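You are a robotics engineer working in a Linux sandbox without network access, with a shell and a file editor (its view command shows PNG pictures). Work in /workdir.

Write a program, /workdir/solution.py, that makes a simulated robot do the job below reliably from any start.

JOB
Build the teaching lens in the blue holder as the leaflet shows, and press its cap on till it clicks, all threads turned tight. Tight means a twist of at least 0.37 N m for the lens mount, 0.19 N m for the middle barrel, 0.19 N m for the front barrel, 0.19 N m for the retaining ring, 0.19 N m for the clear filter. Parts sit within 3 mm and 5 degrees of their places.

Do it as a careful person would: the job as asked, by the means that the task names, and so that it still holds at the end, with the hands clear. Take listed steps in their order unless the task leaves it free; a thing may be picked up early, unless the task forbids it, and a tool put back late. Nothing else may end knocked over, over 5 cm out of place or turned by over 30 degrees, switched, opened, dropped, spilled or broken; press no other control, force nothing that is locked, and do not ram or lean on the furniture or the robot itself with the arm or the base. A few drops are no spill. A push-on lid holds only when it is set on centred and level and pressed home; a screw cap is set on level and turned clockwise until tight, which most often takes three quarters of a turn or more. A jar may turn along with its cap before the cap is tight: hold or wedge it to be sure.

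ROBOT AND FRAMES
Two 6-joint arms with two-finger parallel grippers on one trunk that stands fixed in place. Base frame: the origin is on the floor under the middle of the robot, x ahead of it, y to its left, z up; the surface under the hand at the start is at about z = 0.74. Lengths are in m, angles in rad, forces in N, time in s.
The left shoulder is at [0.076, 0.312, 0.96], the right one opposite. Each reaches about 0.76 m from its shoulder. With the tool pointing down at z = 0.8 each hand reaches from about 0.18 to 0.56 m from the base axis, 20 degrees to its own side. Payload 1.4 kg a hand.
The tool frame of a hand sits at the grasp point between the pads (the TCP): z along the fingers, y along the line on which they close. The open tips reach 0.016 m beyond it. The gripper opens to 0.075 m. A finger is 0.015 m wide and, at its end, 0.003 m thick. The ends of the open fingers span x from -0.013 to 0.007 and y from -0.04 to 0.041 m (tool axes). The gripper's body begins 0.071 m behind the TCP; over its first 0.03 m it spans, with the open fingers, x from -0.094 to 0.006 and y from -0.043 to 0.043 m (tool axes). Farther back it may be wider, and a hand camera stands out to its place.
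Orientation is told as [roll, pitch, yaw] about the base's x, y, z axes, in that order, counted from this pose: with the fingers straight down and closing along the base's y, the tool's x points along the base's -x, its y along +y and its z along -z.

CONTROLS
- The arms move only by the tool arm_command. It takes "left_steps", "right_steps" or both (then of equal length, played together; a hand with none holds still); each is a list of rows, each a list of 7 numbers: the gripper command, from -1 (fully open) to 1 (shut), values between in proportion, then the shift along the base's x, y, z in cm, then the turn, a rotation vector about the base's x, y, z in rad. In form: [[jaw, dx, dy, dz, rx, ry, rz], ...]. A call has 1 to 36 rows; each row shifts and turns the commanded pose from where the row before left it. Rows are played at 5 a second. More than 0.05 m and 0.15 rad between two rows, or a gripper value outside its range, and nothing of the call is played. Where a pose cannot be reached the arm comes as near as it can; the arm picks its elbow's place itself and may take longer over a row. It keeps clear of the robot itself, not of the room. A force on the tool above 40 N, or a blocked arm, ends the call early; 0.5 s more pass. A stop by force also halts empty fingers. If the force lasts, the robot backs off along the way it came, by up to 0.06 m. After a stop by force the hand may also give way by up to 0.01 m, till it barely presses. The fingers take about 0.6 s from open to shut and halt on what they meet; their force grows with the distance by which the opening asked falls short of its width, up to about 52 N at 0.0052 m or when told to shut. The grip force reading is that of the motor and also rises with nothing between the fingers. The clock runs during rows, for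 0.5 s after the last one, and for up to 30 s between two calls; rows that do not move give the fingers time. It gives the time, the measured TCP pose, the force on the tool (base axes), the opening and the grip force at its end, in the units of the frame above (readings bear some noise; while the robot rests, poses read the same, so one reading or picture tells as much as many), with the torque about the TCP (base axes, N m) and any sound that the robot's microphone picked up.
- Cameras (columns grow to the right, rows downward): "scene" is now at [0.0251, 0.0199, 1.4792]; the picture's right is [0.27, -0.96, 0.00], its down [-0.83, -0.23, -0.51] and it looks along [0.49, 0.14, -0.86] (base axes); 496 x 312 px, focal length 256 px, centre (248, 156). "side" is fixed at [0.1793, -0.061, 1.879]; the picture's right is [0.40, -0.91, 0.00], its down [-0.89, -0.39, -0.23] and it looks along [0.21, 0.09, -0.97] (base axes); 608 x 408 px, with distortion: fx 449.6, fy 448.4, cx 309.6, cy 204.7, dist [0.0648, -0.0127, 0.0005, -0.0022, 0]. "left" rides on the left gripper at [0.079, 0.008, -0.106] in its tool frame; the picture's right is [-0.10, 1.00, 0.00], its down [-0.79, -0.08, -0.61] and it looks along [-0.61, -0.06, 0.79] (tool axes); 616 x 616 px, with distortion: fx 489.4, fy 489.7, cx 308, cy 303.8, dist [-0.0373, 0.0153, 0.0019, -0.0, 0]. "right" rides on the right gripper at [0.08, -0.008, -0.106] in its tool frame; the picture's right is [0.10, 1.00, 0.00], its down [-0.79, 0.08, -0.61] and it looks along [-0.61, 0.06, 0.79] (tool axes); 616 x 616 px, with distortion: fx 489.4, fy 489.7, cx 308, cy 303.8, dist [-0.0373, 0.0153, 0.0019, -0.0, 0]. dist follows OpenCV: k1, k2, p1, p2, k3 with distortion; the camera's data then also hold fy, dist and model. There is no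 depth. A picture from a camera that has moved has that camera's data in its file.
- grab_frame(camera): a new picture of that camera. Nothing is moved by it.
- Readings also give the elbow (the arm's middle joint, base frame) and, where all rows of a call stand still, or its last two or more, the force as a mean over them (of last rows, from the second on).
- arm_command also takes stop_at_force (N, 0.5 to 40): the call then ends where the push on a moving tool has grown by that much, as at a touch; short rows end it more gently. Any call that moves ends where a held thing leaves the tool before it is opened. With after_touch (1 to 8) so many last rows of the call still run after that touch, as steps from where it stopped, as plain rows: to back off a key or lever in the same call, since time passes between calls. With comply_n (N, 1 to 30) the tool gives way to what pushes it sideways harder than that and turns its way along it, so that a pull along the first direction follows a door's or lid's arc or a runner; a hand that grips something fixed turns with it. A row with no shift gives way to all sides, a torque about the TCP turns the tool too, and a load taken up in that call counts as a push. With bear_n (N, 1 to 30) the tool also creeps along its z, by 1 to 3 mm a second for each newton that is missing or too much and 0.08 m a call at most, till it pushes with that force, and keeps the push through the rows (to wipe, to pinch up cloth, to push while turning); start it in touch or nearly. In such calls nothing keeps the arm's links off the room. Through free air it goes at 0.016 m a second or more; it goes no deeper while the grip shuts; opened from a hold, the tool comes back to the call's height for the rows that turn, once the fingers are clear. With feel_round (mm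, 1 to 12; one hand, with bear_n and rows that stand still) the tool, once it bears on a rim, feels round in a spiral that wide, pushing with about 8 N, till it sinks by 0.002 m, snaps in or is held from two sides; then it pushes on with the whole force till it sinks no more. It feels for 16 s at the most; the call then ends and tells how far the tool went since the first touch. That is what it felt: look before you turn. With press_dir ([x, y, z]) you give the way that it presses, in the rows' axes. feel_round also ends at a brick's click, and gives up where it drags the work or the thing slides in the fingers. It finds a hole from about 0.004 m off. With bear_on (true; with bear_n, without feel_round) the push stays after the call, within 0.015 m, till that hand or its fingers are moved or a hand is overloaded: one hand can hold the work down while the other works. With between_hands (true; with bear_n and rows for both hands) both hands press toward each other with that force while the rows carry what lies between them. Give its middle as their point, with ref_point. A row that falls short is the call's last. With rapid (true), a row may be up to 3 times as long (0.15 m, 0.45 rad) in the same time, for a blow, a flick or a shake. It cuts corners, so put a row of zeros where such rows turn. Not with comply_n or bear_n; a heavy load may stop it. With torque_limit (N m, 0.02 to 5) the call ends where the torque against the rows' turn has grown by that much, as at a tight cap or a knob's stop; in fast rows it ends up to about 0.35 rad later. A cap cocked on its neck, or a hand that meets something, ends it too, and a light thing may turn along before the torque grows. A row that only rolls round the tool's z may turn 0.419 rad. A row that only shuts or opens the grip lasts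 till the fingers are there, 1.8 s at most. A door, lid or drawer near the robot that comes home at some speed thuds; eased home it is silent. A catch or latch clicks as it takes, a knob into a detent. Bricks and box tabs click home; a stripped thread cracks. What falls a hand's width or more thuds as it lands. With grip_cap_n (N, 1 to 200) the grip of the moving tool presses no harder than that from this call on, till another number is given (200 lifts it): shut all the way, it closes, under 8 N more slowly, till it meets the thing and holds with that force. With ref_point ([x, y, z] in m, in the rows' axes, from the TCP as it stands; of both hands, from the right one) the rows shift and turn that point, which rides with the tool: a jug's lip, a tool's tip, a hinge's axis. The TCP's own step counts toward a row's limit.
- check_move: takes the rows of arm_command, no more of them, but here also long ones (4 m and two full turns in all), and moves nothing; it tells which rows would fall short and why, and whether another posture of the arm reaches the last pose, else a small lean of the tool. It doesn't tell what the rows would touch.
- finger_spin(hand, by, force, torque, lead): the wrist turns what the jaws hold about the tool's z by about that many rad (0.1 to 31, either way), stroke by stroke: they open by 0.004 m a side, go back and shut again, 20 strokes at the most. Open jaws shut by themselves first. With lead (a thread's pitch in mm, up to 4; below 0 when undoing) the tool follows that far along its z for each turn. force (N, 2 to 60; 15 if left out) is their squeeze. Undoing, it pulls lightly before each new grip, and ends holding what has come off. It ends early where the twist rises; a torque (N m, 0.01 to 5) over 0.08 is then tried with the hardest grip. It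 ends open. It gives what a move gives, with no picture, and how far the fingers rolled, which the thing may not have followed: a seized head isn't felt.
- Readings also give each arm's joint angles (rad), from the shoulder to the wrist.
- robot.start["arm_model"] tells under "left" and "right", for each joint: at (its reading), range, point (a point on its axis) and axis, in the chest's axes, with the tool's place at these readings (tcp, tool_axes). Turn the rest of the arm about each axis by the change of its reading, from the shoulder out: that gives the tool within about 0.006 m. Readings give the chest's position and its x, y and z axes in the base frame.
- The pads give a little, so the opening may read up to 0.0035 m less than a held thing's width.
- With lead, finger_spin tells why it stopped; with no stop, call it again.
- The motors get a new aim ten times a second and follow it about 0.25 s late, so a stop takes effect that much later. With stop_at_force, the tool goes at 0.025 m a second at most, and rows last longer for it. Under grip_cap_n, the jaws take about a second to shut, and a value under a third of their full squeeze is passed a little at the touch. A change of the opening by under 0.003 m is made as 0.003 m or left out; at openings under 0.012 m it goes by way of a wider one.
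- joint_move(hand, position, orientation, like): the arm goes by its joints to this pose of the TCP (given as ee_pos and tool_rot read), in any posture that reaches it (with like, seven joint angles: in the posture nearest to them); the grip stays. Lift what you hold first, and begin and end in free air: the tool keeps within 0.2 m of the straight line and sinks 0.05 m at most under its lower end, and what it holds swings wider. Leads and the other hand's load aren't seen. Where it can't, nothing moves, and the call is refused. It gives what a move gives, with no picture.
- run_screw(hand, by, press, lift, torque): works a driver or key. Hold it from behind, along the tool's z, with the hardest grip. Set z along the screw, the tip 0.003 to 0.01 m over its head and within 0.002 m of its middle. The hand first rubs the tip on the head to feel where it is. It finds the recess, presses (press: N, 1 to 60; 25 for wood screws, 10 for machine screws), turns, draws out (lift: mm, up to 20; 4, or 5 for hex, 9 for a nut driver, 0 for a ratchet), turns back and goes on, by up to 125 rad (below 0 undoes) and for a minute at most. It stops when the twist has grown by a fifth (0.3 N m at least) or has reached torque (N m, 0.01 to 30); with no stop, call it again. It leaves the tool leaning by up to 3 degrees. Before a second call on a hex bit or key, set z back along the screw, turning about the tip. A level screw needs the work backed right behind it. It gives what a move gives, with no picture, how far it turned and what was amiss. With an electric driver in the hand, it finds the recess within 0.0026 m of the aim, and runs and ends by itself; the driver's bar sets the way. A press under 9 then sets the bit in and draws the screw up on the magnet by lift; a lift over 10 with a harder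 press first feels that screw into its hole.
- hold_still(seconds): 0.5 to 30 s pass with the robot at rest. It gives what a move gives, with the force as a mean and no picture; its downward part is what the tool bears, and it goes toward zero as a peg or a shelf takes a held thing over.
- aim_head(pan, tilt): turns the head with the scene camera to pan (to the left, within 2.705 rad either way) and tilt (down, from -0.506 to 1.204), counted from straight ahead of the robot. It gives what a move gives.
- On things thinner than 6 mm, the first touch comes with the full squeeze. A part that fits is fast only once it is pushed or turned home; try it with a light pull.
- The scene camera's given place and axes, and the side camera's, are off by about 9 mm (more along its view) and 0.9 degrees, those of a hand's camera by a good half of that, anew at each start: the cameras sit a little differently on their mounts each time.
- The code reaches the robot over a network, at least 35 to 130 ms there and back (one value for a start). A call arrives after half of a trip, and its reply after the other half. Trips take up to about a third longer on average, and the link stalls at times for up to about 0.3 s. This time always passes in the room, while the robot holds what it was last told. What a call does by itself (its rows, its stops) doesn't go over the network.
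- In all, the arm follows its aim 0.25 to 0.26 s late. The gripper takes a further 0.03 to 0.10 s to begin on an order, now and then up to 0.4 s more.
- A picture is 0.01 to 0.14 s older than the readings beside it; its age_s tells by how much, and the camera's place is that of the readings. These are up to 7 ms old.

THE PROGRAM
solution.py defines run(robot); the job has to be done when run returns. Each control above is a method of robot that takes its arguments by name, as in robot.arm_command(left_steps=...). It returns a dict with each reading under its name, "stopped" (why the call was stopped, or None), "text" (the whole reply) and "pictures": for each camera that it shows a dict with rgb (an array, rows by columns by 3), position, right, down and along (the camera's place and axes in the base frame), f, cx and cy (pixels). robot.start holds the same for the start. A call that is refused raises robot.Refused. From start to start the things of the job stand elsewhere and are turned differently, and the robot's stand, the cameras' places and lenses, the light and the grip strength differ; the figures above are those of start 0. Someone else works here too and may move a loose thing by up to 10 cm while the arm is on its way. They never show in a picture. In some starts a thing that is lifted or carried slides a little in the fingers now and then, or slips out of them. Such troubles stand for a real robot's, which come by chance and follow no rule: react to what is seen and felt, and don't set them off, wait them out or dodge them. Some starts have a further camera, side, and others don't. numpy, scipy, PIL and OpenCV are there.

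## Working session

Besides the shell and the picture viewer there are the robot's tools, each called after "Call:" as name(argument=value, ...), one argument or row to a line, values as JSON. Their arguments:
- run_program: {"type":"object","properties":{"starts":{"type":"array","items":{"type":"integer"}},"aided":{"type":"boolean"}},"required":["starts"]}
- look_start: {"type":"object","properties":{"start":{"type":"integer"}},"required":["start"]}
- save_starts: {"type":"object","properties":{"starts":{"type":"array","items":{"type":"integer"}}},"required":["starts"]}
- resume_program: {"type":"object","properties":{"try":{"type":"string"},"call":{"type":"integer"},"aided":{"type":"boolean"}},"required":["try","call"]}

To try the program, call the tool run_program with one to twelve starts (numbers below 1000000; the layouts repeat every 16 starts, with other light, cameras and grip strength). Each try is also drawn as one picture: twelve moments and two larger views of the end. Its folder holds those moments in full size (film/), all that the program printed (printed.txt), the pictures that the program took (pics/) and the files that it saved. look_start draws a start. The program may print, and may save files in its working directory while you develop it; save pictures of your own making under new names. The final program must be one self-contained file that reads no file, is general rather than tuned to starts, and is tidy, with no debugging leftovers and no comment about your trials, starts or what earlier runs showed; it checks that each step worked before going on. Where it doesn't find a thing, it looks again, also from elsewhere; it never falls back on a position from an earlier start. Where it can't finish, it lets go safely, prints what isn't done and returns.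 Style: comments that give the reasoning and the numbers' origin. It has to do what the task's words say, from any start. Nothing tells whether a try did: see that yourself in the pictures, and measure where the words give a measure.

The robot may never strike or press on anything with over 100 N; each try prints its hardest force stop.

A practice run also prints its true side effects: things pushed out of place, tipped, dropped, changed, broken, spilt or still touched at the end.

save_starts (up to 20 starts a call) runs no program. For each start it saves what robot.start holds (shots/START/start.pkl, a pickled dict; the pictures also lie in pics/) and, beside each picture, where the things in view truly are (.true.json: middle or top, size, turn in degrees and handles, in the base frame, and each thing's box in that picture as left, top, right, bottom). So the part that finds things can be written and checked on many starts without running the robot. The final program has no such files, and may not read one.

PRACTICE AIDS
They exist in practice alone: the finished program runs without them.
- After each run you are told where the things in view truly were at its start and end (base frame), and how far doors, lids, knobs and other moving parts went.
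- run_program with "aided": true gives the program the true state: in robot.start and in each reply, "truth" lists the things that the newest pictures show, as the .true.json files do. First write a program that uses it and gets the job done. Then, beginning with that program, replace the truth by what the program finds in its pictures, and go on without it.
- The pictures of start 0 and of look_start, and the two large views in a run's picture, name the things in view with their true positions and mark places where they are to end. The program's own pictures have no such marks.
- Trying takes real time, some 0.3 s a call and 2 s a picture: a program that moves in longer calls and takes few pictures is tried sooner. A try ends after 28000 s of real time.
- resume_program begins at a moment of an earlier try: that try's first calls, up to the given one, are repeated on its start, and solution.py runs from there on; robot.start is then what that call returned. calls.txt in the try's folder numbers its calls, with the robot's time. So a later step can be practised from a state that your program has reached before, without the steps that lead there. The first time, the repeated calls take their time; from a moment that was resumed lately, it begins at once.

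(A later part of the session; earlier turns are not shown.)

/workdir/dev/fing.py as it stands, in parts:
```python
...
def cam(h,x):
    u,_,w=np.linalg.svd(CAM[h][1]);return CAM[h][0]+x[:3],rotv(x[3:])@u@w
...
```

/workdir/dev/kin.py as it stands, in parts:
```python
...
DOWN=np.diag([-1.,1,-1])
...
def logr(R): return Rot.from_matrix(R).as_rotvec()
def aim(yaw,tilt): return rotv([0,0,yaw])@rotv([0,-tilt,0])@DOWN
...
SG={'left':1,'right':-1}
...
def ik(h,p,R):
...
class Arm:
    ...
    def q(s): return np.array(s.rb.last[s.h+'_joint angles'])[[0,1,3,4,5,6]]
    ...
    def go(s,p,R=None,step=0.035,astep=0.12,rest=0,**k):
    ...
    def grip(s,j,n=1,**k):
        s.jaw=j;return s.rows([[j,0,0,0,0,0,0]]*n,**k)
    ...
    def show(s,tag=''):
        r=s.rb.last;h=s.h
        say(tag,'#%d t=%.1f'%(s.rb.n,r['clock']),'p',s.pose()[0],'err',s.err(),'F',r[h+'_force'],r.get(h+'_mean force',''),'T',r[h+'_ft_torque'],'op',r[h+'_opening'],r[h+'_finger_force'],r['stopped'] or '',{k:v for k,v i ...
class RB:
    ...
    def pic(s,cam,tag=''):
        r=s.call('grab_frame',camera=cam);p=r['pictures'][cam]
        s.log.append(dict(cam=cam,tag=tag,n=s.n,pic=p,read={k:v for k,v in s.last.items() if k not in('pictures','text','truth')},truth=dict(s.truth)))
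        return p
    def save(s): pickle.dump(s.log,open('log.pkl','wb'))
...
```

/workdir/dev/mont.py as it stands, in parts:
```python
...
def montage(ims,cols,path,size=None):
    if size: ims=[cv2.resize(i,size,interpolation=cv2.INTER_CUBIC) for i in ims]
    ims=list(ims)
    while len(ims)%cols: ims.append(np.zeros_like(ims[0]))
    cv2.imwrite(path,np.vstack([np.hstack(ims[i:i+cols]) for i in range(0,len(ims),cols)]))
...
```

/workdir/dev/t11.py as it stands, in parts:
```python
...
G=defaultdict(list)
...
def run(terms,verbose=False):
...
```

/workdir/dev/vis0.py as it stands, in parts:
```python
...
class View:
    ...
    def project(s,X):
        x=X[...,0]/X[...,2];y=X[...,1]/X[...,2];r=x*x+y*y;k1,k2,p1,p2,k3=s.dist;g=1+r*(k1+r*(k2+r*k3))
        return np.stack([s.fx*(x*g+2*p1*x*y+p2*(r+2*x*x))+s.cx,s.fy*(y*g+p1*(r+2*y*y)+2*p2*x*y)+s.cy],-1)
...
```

View /workdir/v/a.png

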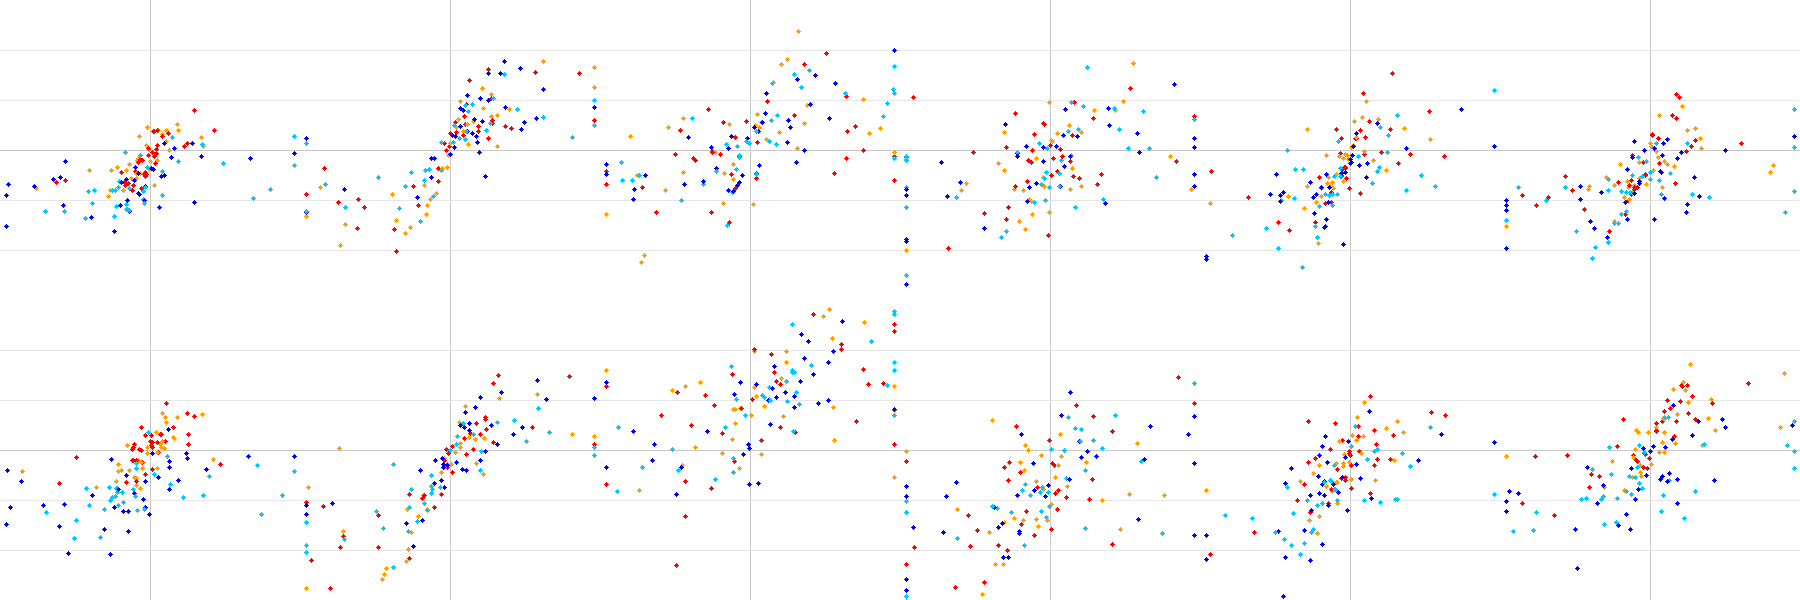

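```bash
cd /workdir/dev && cat > t13.py <<'EOF'
from fing import *
L={r:pickle.load(open(f'../runs/{r}/log.pkl','rb')) for r in('007_start5','007_start11','007_start12')}
e=L['007_start5'][5];print({k:v for k,v in e['pic'].items() if k!='rgb'});print(e['read'])
import t11
from t11 import G,run
Q={}
for (r,h),O in G.items():
    if r not in L: continue
    d=[]
    for o in O:
        e=L[r][o['i']];pc,Rc=cam(h,np.zeros(6));R=o['gR']@Rc.T;qc=ik(h,o['gp']-R@pc,R)
        qp=ik(h,np.array(e['read'][h+'_ee_pos']),Rot.from_euler('xyz',e['read'][h+'_tool_rot']).as_matrix()@DOWN)
        o['qs']=dict(j=o['q'],c=qc,p=qp,m=(o['q']+qc+qp)/3);d.append(np.r_[qc-o['q'],qp-o['q'],qc-qp])
    print(r,h,(np.std(d,0)*1e3).round(2))
for k in [k for k in G if k[0] not in L]: del G[k]
for k in 'jcpm':
    for O in G.values():
        for o in O: o['q']=o['qs'][k]
    print(k);run(['off','base','mount','brot','grav']);run(['off','base','mount','brot','grav','lash'])
EOF
sed -i 's/^B=\[/if __name__!="__main__": B=None\nelse: B=[/' t11.py && python3 - <<'EOF'
s=open('/workdir/dev/t11.py').read()
s=s[:s.index('if __name__!="__main__"')]
open('/workdir/dev/t11.py','w').write(s)
EOF
python3 t13.py
```

```text
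{'position': array([0.3613, 0.1021, 0.9347]), 'right': array([-0.1835,  0.9823,  0.0384]), 'down': array([0.4865, 0.0568, 0.8718]), 'along': array([ 0.8542,  0.1786, -0.4884]), 'f': 489.4, 'cx': 308.0, 'cy': 303.8, 'fy': 489.7, 'dist': array([-0.0373,  0.0153,  0.0019, -0.    ,  0.    ]), 'model': 'radial', 'age_s': 0.019}
{'stopped': None, 'clock': 22.0, 'left_ee_pos': [0.4733, 0.1267, 0.8668], 'left_tool_rot': [0.002, -0.403, 0.274], 'left_force': [0.0, -0.8, 0.3], 'left_mean force': [1.86, -0.99, -0.26], 'left_ft_torque': [0.0, 0.0, -0.04], 'left_opening': 0.075, 'left_finger_force': 0.1, 'left_joint angles': [0.433, 0.583, 0.0, 1.522, 0.724, 1.831, 0.667], 'left_elbow': [0.2099, 0.2309, 1.181], 'right_ee_pos': [0.2405, -0.5197, 0.9603], 'right_tool_rot': [-0.003, -0.003, -0.595], 'right_force': [-0.1, 0.3, -0.6], 'right_mean force': [-0.52, 0.45, -0.36], 'right_ft_torque': [0.0, 0.01, -0.05], 'right_opening': 0.075, 'right_finger_force': 0.2, 'right_joint angles': [-0.843, 0.206, 0.0, 1.676, 1.255, 1.574, -0.248], 'right_elbow': [0.1089, -0.355, 1.2179], "left joints allow a turn about the tool's z of": [2.793, -1.396], 'chest position': [0.0002, 0.0, 0.96], 'chest axes': [[1.0, 0.0, 0.0], [0.0, 1.0, 0.0], [0.0, 0.0, 1.0]], 'head pan, tilt': [0.201, 1.0]}
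007_start11 left [0.86 2.37 4.19 2.05 0.77 1.09 0.77 0.8  1.35 1.19 0.87 0.98 0.82 2.47 4.43 2.33 0.94 0.92]
007_start11 right [0.57 0.91 1.6  1.13 0.81 0.79 0.7  0.85 1.36 1.13 0.92 0.83 0.68 1.1  2.3  1.51 1.01 1.05]
007_start12 left [1.2  1.03 3.05 2.62 0.8  1.01 0.7  0.93 1.71 1.61 0.84 0.73 0.98 1.31 3.99 2.92 0.98 1.1 ]
007_start12 right [0.64 0.76 1.04 1.02 0.52 0.74 0.68 0.88 1.19 1.39 1.21 0.9  0.52 0.86 1.35 1.39 1.09 0.64]
007_start5 left [0.82 2.44 4.09 1.98 0.67 0.67 0.8  1.14 1.69 1.52 1.04 0.82 0.68 2.64 4.48 2.28 0.91 0.84]
007_start5 right [0.59 1.28 2.23 1.73 0.74 0.81 0.51 1.03 1.67 1.57 0.92 0.72 0.45 1.1  1.89 1.75 0.63 0.8 ]
j
['off', 'base', 'mount', 'brot', 'grav'] 1861 221 rms mm [0.42 0.78 0.38] deg [0.11 0.1  0.12]
['off', 'base', 'mount', 'brot', 'grav', 'lash'] 1861 221 rms mm [0.37 0.65 0.37] deg [0.11 0.09 0.1 ]
c
['off', 'base', 'mount', 'brot', 'grav'] 1605 221 rms mm [0.4  0.71 0.31] deg [0.11 0.09 0.1 ]
['off', 'base', 'mount', 'brot', 'grav', 'lash'] 1600 221 rms mm [0.32 0.57 0.31] deg [0.11 0.08 0.09]
p
['off', 'base', 'mount', 'brot', 'grav'] 1692 221 rms mm [0.4  0.72 0.3 ] deg [0.11 0.09 0.11]
['off', 'base', 'mount', 'brot', 'grav', 'lash'] 1685 221 rms mm [0.33 0.6  0.3 ] deg [0.11 0.09 0.09]
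m
['off', 'base', 'mount', 'brot', 'grav'] 1661 221 rms mm [0.38 0.72 0.3 ] deg [0.11 0.09 0.11]
['off', 'base', 'mount', 'brot', 'grav', 'lash'] 1658 221 rms mm [0.32 0.59 0.3 ] deg [0.11 0.08 0.09]
```

```bash
cd /workdir/dev && cat > t14.py <<'EOF'
from kin import *
import cv2
D=pickle.load(open('../runs/009_start5/fr.pkl','rb'))
qc=np.array([ik('left',d[0],d[1]) for d in D]);qm=np.array([ik('left',d[2],d[3]) for d in D])
pc=np.array([d[0] for d in D]);pm=np.array([d[2] for d in D])
ims=[]
for a,b,sc in [(qc[:,j],qm[:,j],[5000,2500,1500][j]) for j in range(3)]+[(pc[:,j],pm[:,j],9000) for j in range(3)]:
    row=[]
    for s in(slice(0,70),slice(70,140)):
        im=np.full((210,900,3),255,np.uint8);m=a[s].mean()
        for y,c in((a[s],(0,0,255)),(b[s],(255,0,0))):
            P=np.column_stack([np.arange(70)*12+20,105-(y-m)*sc*0.7]).astype(np.int32);cv2.polylines(im,[P],False,c,1,cv2.LINE_AA)
            for p in P: cv2.circle(im,tuple(p),2,c,-1)
        row.append(im)
    ims.append(np.hstack(row))
cv2.imwrite('../v/a.png',np.vstack(ims))
for run in('009_start5','009_start11'):
  D=pickle.load(open(f'../runs/{run}/fr.pkl','rb'));pc=np.array([d[0] for d in D]);pm=np.array([d[2] for d in D])
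  for s in(slice(0,70),slice(70,140)):
    e=(pm-pc)[s]*1e3;print(e.mean(0),e.std(0),np.diff(e,axis=0).std(0))
EOF
python3 t14.py
```

```text
[-0.2257 -0.2421  0.0373] [0.6928 0.7288 1.7591] [0.9593 0.8084 1.9311]
[ 0.3374 -0.6509  0.4849] [0.8134 0.7021 1.063 ] [1.0509 0.7558 1.5349]
[0.3014 0.1979 0.173 ] [0.6682 0.7034 1.7814] [0.9586 0.9023 1.9949]
[ 0.806  -0.5367  0.472 ] [0.9209 0.5961 1.1562] [1.1318 0.6845 1.7059]
```

View /workdir/v/a.png

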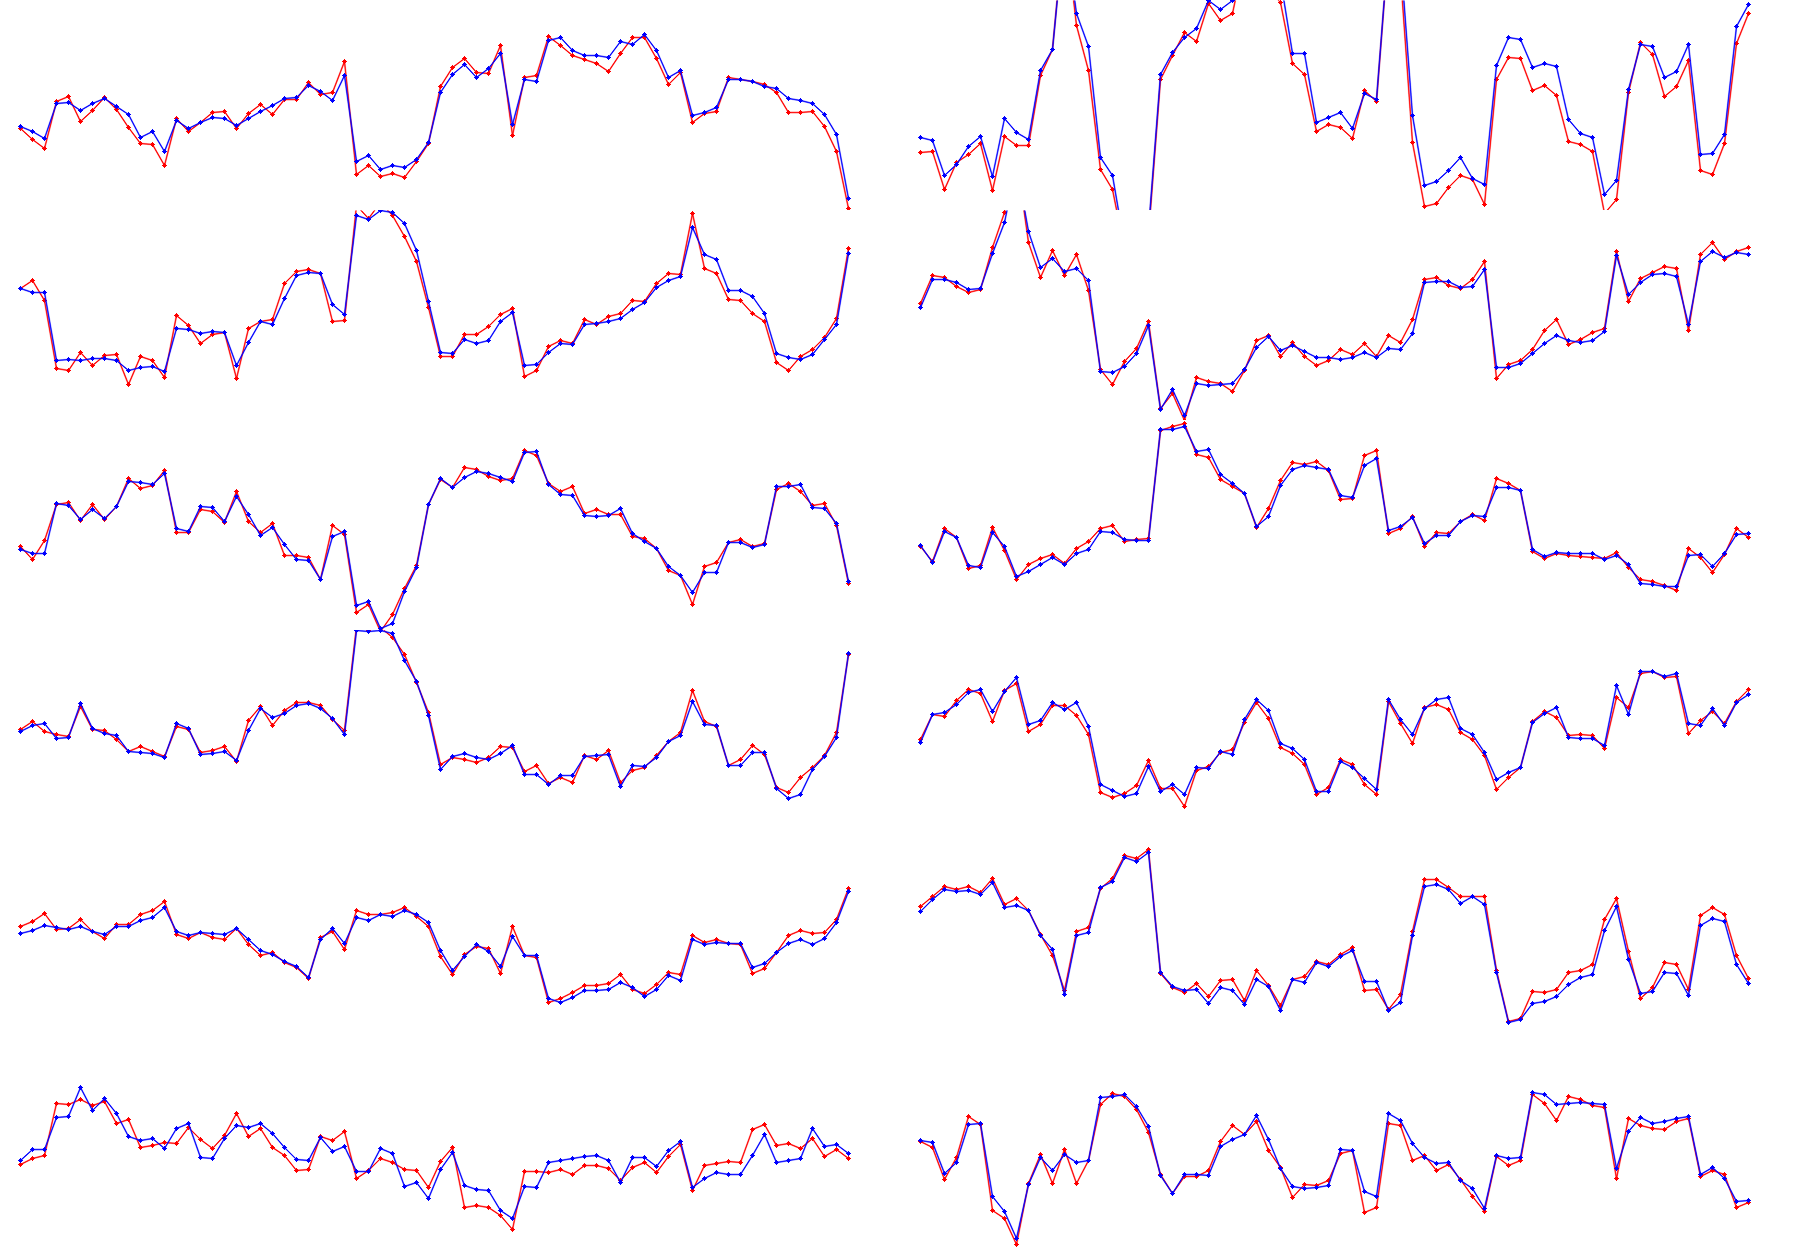

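```bash
cd /workdir && cat > dev/e7.py <<'EOF'
def run(robot):
    rb=RB(robot);A={h:Arm(rb,h) for h in SG};a=A['left'];b=A['right']
    a.go([0.36,0.25,0.95],aim(0,0));
    b.go([0.33,-0.12,1.0],aim(1.45,0.95),rest=2);b.show();rb.pic('right')
    a.go(a.p,aim(1.5,0),rest=2);a.show();rb.pic('right')
    a.grip(1);rb.pic('right');a.grip(-1)
    a.go([0.36,0.25,0.95],aim(-1.5,0),rest=2);a.show();rb.pic('right')
    a.go([0.45,0.25,0.85],aim(0,0.8),rest=2);b.go([0.31,-0.2,0.95],aim(1.45,0.95),rest=2);rb.pic('right')
    rb.save()
EOF
cat dev/kin.py dev/e7.py > solution.py; cd dev; python3 - <<'EOF'
from kin import *
for h in SG:
    o=[]
    for s in range(36):
        r=pickle.load(open(f'../shots/{s}/start.pkl','rb'));p=r['pictures'][h];R=Rot.from_euler('xyz',r[h+'_tool_rot']).as_matrix()@DOWN
        o.append(np.r_[R.T@(p['position']-r[h+'_ee_pos']),logr(R.T@np.column_stack([p['right'],p['down'],p['along']])),p['f'],p['cx']])
    print(h,np.mean(o,0).round(5).tolist(),np.std(o,0))
EOF
```

```text
left [0.07933, 0.00797, -0.10751, -0.49665, -0.54766, 1.60123, 489.4, 308.0] [0.0007 0.0007 0.0002 0.001  0.0012 0.0009 0.     0.    ]
right [0.07953, -0.00778, -0.1062, -0.5337, -0.48383, 1.41506, 489.4, 308.0] [0.0005 0.0004 0.0005 0.0009 0.0013 0.001  0.     0.    ]
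```

Call:
run_program(
  starts=[5],
  aided=true,
)

```text
start 5: the program ran to its end; ended at 24 s after 13 calls; force stops 0; side effects: none; picture: runs/010_start5/film.png
truly, at the start (base frame, m): small lens cell middle [0.411, -0.242, 0.752], turned 82.0 degrees; aperture ring middle [0.318, 0.563, 0.749], turned 153.0 degrees; iris unit middle [0.48, 0.224, 0.749], turned -145.0 degrees; flat lens cell middle [0.51, -0.128, 0.747], turned 110.0 degrees; focus ring middle [0.374, 0.122, 0.752], turned -144.0 degrees; large lens cell middle [0.466, 0.042, 0.75], turned 154.0 degrees; lens mount middle [0.583, 0.242, 0.757], turned -8.0 degrees; middle barrel middle [0.437, -0.044, 0.76], turned 110.0 degrees; front barrel middle [0.607, 0.149, 0.762], turned 25.0 degrees; retaining ring middle [0.593, -0.083, 0.751], turned 118.0 degrees; clear filter middle [0.662, 0.252, 0.745], turned -86.0 degrees; front cap middle [0.618, 0.04, 0.746], turned 162.0 degrees
truly, at the end (base frame, m): small lens cell middle [0.411, -0.242, 0.752], turned 82.0 degrees; aperture ring middle [0.318, 0.563, 0.749], turned 153.0 degrees; iris unit middle [0.48, 0.224, 0.749], turned -145.0 degrees; flat lens cell middle [0.51, -0.128, 0.747], turned 110.0 degrees; focus ring middle [0.374, 0.122, 0.752], turned -144.0 degrees; large lens cell middle [0.466, 0.042, 0.75], turned 154.0 degrees; lens mount middle [0.583, 0.242, 0.757], turned -8.0 degrees; middle barrel middle [0.437, -0.044, 0.76], turned 110.0 degrees; front barrel middle [0.607, 0.149, 0.762], turned 25.0 degrees; retaining ring middle [0.593, -0.083, 0.751], turned 118.0 degrees; clear filter middle [0.662, 0.252, 0.745], turned -86.0 degrees; front cap middle [0.618, 0.04, 0.746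], turned 162.0 degrees; leaflet middle [0.813, 0.185, 0.873], turned -89.0 degrees
```

```bash
cd /workdir/dev && cat > t15.py <<'EOF'
from fing import *;from mont import *
L=pickle.load(open('../runs/010_start5/log.pkl','rb'));ims=[]
for e in L:
    v=View(e['pic']);r=e['read'];p=np.array(r['left_ee_pos']);R=Rot.from_euler('xyz',r['left_tool_rot']).as_matrix()@DOWN
    im=(255*(v.rgb[...,::-1]/255.)**0.5).astype(np.uint8).copy()
    for x in np.arange(-0.1,0.101,0.05):
      for z in np.arange(-0.2,0.01,0.05):
        for P,c in(([x,0,z],(0,0,255)),([0,x,z],(0,255,0))):
            uv=v.project(v.R.T@(p+R@P-v.p));cv2.circle(im,tuple(uv.round().astype(int)),2,c,-1)
    ims.append(im[::-1,::-1])
montage(ims,3,'../v/a.png')
EOF
python3 t15.py
```

```text
(no output)
```

View /workdir/v/a.png

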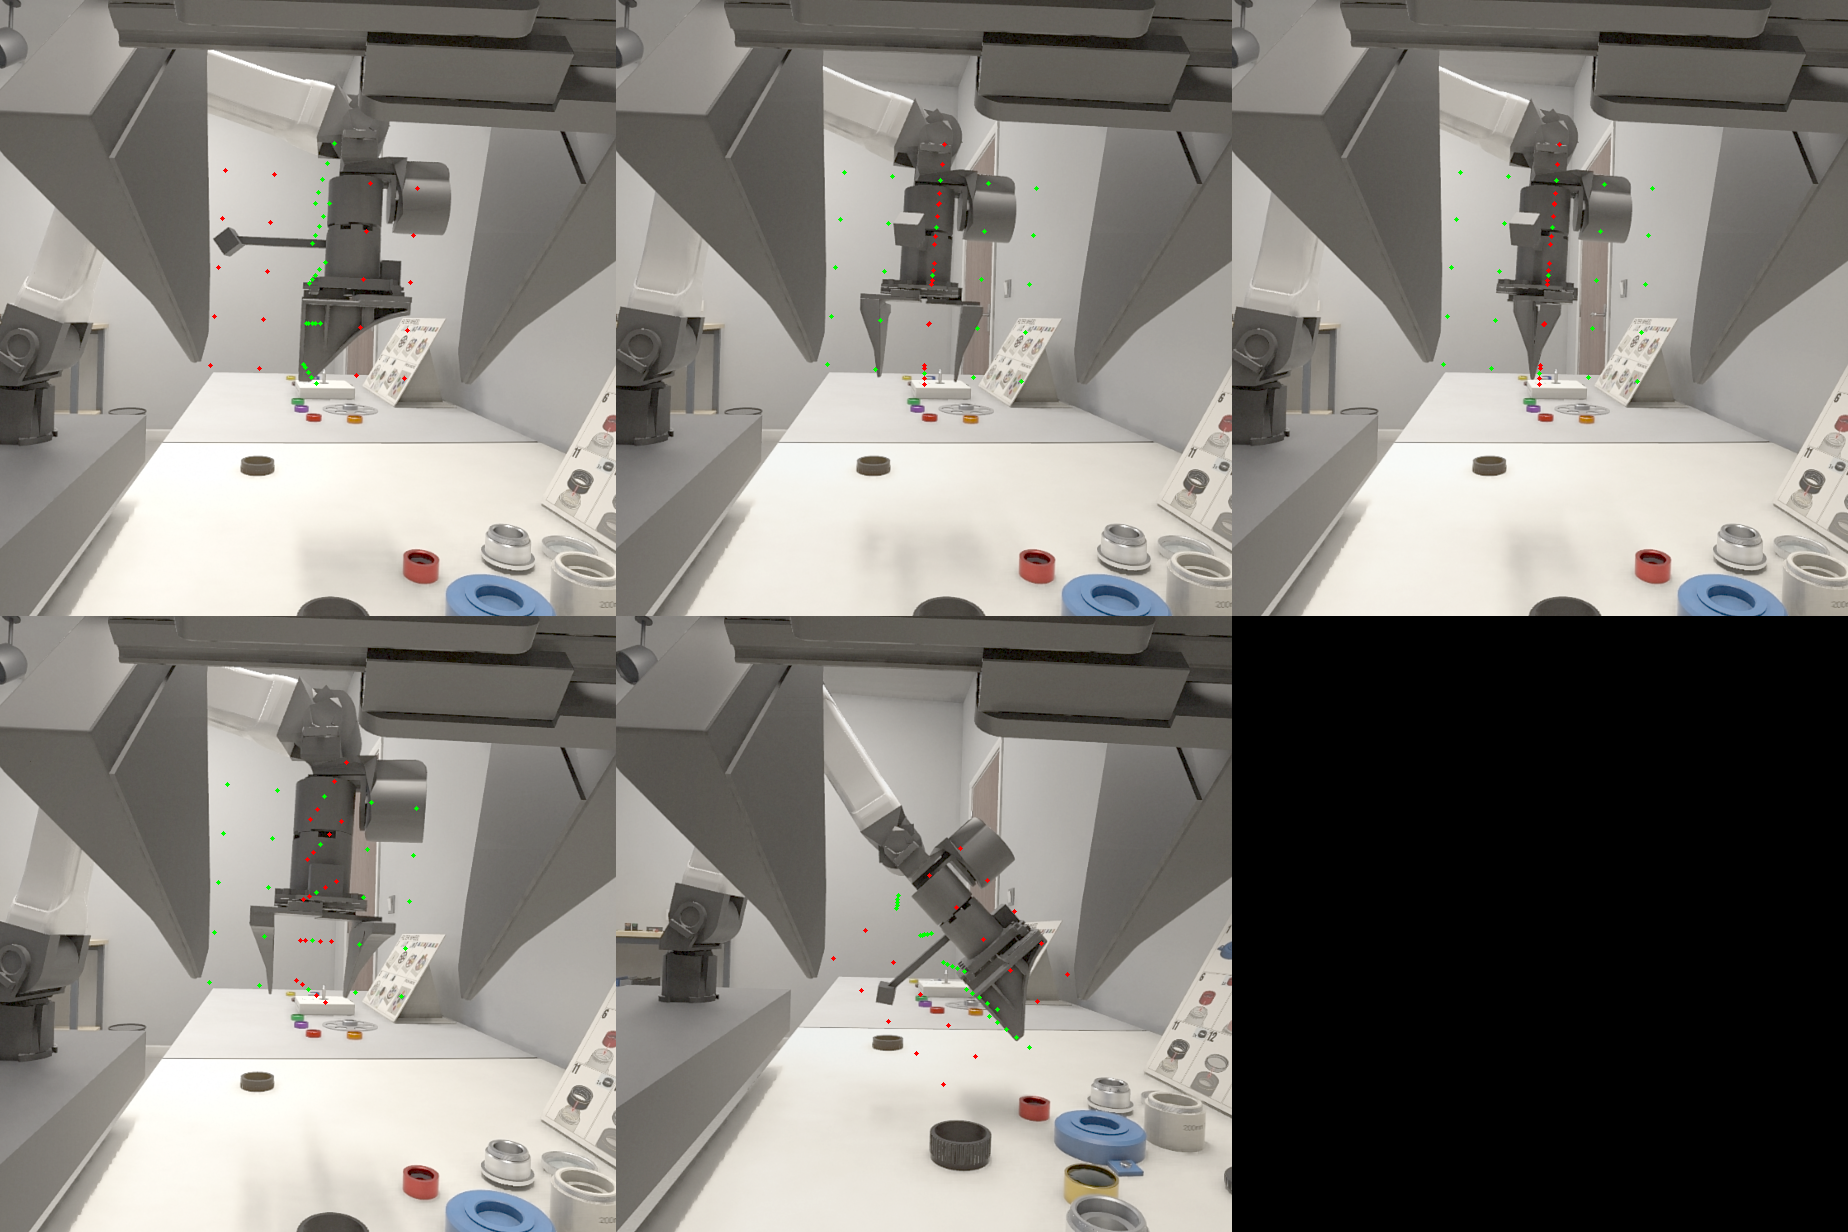

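```bash
mkdir -p /workdir/src && cd /workdir/src && cat > a_geometry.py <<'EOF'
import math

import cv2
import numpy as np
from scipy.optimize import linear_sum_assignment
from scipy.spatial.transform import Rotation

MM = 1e-3
TABLE = 0.74
UP = np.array([0.0, 0.0, 1.0])
SIDES = {"left": 1, "right": -1}

# ----------------------------------------------------------------------------------------------
# Geometry and kinematics
# ----------------------------------------------------------------------------------------------

DOWN = np.diag([-1.0, 1.0, -1.0])  # the tool's axes at roll = pitch = yaw = 0


def norm(v):
    return float(np.linalg.norm(v))


def skew(v):
    return np.array([[0, -v[2], v[1]], [v[2], 0, -v[0]], [-v[1], v[0], 0]], float)


def rot(v):
    """Rotation matrix of a rotation vector."""
    return cv2.Rodrigues(np.array(v, float))[0]


def rotvec(R):
    return Rotation.from_matrix(R).as_rotvec()


def turn(angle):
    return rot(UP * angle)


def heading(yaw):
    return np.array([math.cos(yaw), math.sin(yaw), 0.0])


def aim(yaw, tilt):
    """Tool axes with level jaws and the fingers leaning by tilt from the vertical toward yaw."""
    return turn(yaw) @ rot([0, -tilt, 0]) @ DOWN


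def yaw_of(R):
    return math.atan2(-R[0, 1], R[1, 1])


def between(a, b):
    """Rotation vector that takes the unit vector a to b."""
    w = np.cross(a, b)
    return w * math.atan2(norm(w), a @ b) / max(norm(w), 1e-12)


def frame_of(axis):
    """Some right-handed frame whose z is the given axis."""
    x = np.cross([0, 1.0, 0] if abs(axis[1]) < 0.9 else [1.0, 0, 0], axis)
    x /= norm(x)
    return np.column_stack([x, np.cross(axis, x), axis])


# The figures of robot.start["arm_model"], brought to the posture with the upper arm upright and
# the tool straight down. The two arms are mirror images, 0.3 m to either side.
HOME_ANGLES = np.array([0, 0, math.pi / 2, math.pi / 2, math.pi / 2, 0])
HOME_POINTS = np.array([[0.06, 0, 0.96], [0.08, 0, 0.96], [0.08, 0, 1.224],
                        [0.325, 0, 1.284], [0.325, 0, 1.21], [0.325, 0, 1.1747]])
HOME_TCP = np.array([0.281, 0, 1.0437])
JOINT_RANGE = np.array([[-2.583, 3.019], [-1.536, 2.059], [0.035, 3.054],
                        [-1.536, 1.536], [0.035, 3.107], [-2.059, 2.059]])
# Rough link masses (joint that carries it, kg, place); only the pattern of the sag matters.
LINK_MASSES = [(1, 1.0, (0.08, 0, 1.1)), (2, 0.9, (0.2, 0, 1.27)),
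               (3, 0.4, (0.34, 0, 1.24)), (5, 0.9, (0.325, 0, 1.14))]


def shoulder(side):
    return HOME_POINTS[0] + [0, 0.3 * SIDES[side], 0]


def bearing(side, p):
    """Direction in which the place p lies, seen from that arm's first joint."""
    s = shoulder(side)
    return math.atan2(p[1] - s[1], p[0] - s[0])


class Chain:
    """Forward kinematics: the tool's pose p, R and the joints' points, axes and gravity loads."""

    def __init__(self, side, q):
        s = SIDES[side]
        self.shift = np.array([0, 0.3 * s, 0])
        axes = np.array([[0, 0, -s], [0, 1, 0], [0, 1, 0], [0, 1, 0], [s, 0, 0], [0, 0, s]], float)
        R, t = np.eye(3), np.zeros(3)
        self.points, self.axes, self.links = np.zeros((6, 3)), np.zeros((6, 3)), []
        for i in range(6):
            point = HOME_POINTS[i] + self.shift
            self.points[i], self.axes[i] = R @ point + t, R @ axes[i]
            step = rot(axes[i] * (q[i] - HOME_ANGLES[i]))
            R, t = R @ step, t + R @ (point - step @ point)
            self.links.append((R, t))
        self.p, self.R = R @ (HOME_TCP + self.shift) + t, R @ DOWN

    def jacobian(self, point):
        return np.vstack([np.cross(self.axes, point - self.points).T, self.axes.T])

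    def loads(self):
        torque = np.zeros(6)
        for link, mass, place in LINK_MASSES:
            R, t = self.links[link]
            arm, axes = R @ (place + self.shift) + t - self.points, self.axes
            lever = axes[:, 1] * arm[:, 0] - axes[:, 0] * arm[:, 1]
            torque[:link + 1] += 9.81 * mass * lever[:link + 1]
        return torque


def inverse(side, p, R):
    """Joint angles (elbow up) for a tool pose, or None. The last two axes meet in the wrist point,
    and the three middle joints are parallel, so this has a closed form."""
    s = SIDES[side]
    wrist = p + R @ np.array([-0.044, 0, -0.1663]) - shoulder(side)
    azimuth = math.atan2(wrist[1], wrist[0])
    M = turn(-azimuth) @ R @ DOWN
    pitch = math.atan2(M[0, 2], M[2, 2])
    x = math.hypot(wrist[0], wrist[1]) - 0.02 + 0.074 * math.sin(pitch)
    z = wrist[2] + 0.074 * math.cos(pitch)
    upper, fore = 0.264, math.hypot(0.245, 0.06)
    cosine = (x * x + z * z - upper ** 2 - fore ** 2) / (2 * upper * fore)
    if abs(cosine) > 1:
        return None
    bend = math.acos(cosine)
    lift = math.atan2(x, z) - math.atan2(fore * math.sin(bend), upper + fore * cosine)
    elbow = bend - math.atan2(0.245, 0.06) + math.pi / 2
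    return np.array([-s * azimuth, lift, elbow, pitch - lift - elbow + math.pi,
                     math.pi / 2 - s * math.asin(np.clip(M[1, 2], -1, 1)),
                     s * math.atan2(M[1, 0], M[1, 1])])


def in_range(q, elbow=0.5):
    """The elbow is straight at 0.24 rad; near that, small tool steps need large joint steps."""
    return (q is not None and q[2] > elbow and np.all(q > JOINT_RANGE[:, 0] + 0.04)
            and np.all(q < JOINT_RANGE[:, 1] - 0.04))


EOF
cd ../dev && python3 - <<'EOF'
import pickle,numpy as np
from models1 import M
D,SC,LM=pickle.load(open('ba.pkl','rb'))
for k,m in M.items():
    s,dz=SC[k];dz*=1e3;f=lambda z:round(z*(1+s)+dz,1);g=lambda r:round(r*(1+s),2)
    print(k,[(g(e[0]),)+tuple(float(f(z)) for z in e[1:]) for e in m['edges']].__repr__().replace('np.float64','').replace('((','(').replace('),',',',0))
EOF
```

```text
holder [(43.84), -1.4), (43.84), 19.1), (40.92), 22.0), (28.25), 23.9), (20.46), 23.9), (19.58), 13.9), (43.84), 3.5, 18.1), (28.25), 22.0)]
lens mount [(15.22), 32.9), (19.36), 33.9), (22.95), 26.9), (22.95), 10.0), (26.94), 10.0), (26.94), 6.0), (12.97), 20.0), (22.95), 11.0, 25.9), (20.46), 27.9, 31.9)]
middle barrel [(18.16), 39.3), (21.33), 40.3), (24.31), 33.4), (24.31), 8.6), (27.98), 8.6), (28.08), 1.1), (12.9), 29.8), (12.9), 12.5), (24.21), 9.6, 32.4), (22.23), 34.4, 38.3)]
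front barrel [(21.28), 42.8), (24.96), 43.8), (28.84), 37.9), (28.84), 0.1), (15.91), 31.9), (15.91), 17.0), (28.84), 1.1, 35.9), (25.96), 38.1), (21.28), 31.9)]
small lens cell [(14.8), 23.5), (12.82), 24.0), (14.8), 0.3), (14.8), 1.3, 23.0)]
large lens cell [(20.82), 19.5), (18.83), 19.9), (20.82), 0.3), (20.82), 1.1, 19.0)]
flat lens cell [(17.14), 15.2), (15.26), 15.2), (17.84), 3.1), (17.84), 3.3, 14.2)]
iris unit [(17.9), 18.0), (14.15), 18.2), (17.81), 0.7), (17.81), 1.4, 17.2)]
aperture ring [(27.85), 17.4), (23.26), 17.4), (28.04), 0.3), (27.85), 1.3, 16.4), (23.26), 1.0)]
focus ring [(28.4), 24.1), (24.91), 24.1), (27.9), 0.1), (28.9), 6.1, 23.1), (25.11), 0.6)]
retaining ring [(28.76), 21.9), (26.48), 21.9), (28.76), 0.0), (28.76), 1.0, 20.9), (18.84), 16.9), (19.34), 9.0), (28.86), 15.9), (28.86), 14.1)]
clear filter [(27.62), 10.4), (24.86), 9.9), (27.43), 2.2), (23.09), 3.9), (27.82), 3.5, 9.4)]
front cap [(27.97), 11.0), (28.17), 3.1), (28.46), 4.1, 10.0)]
```

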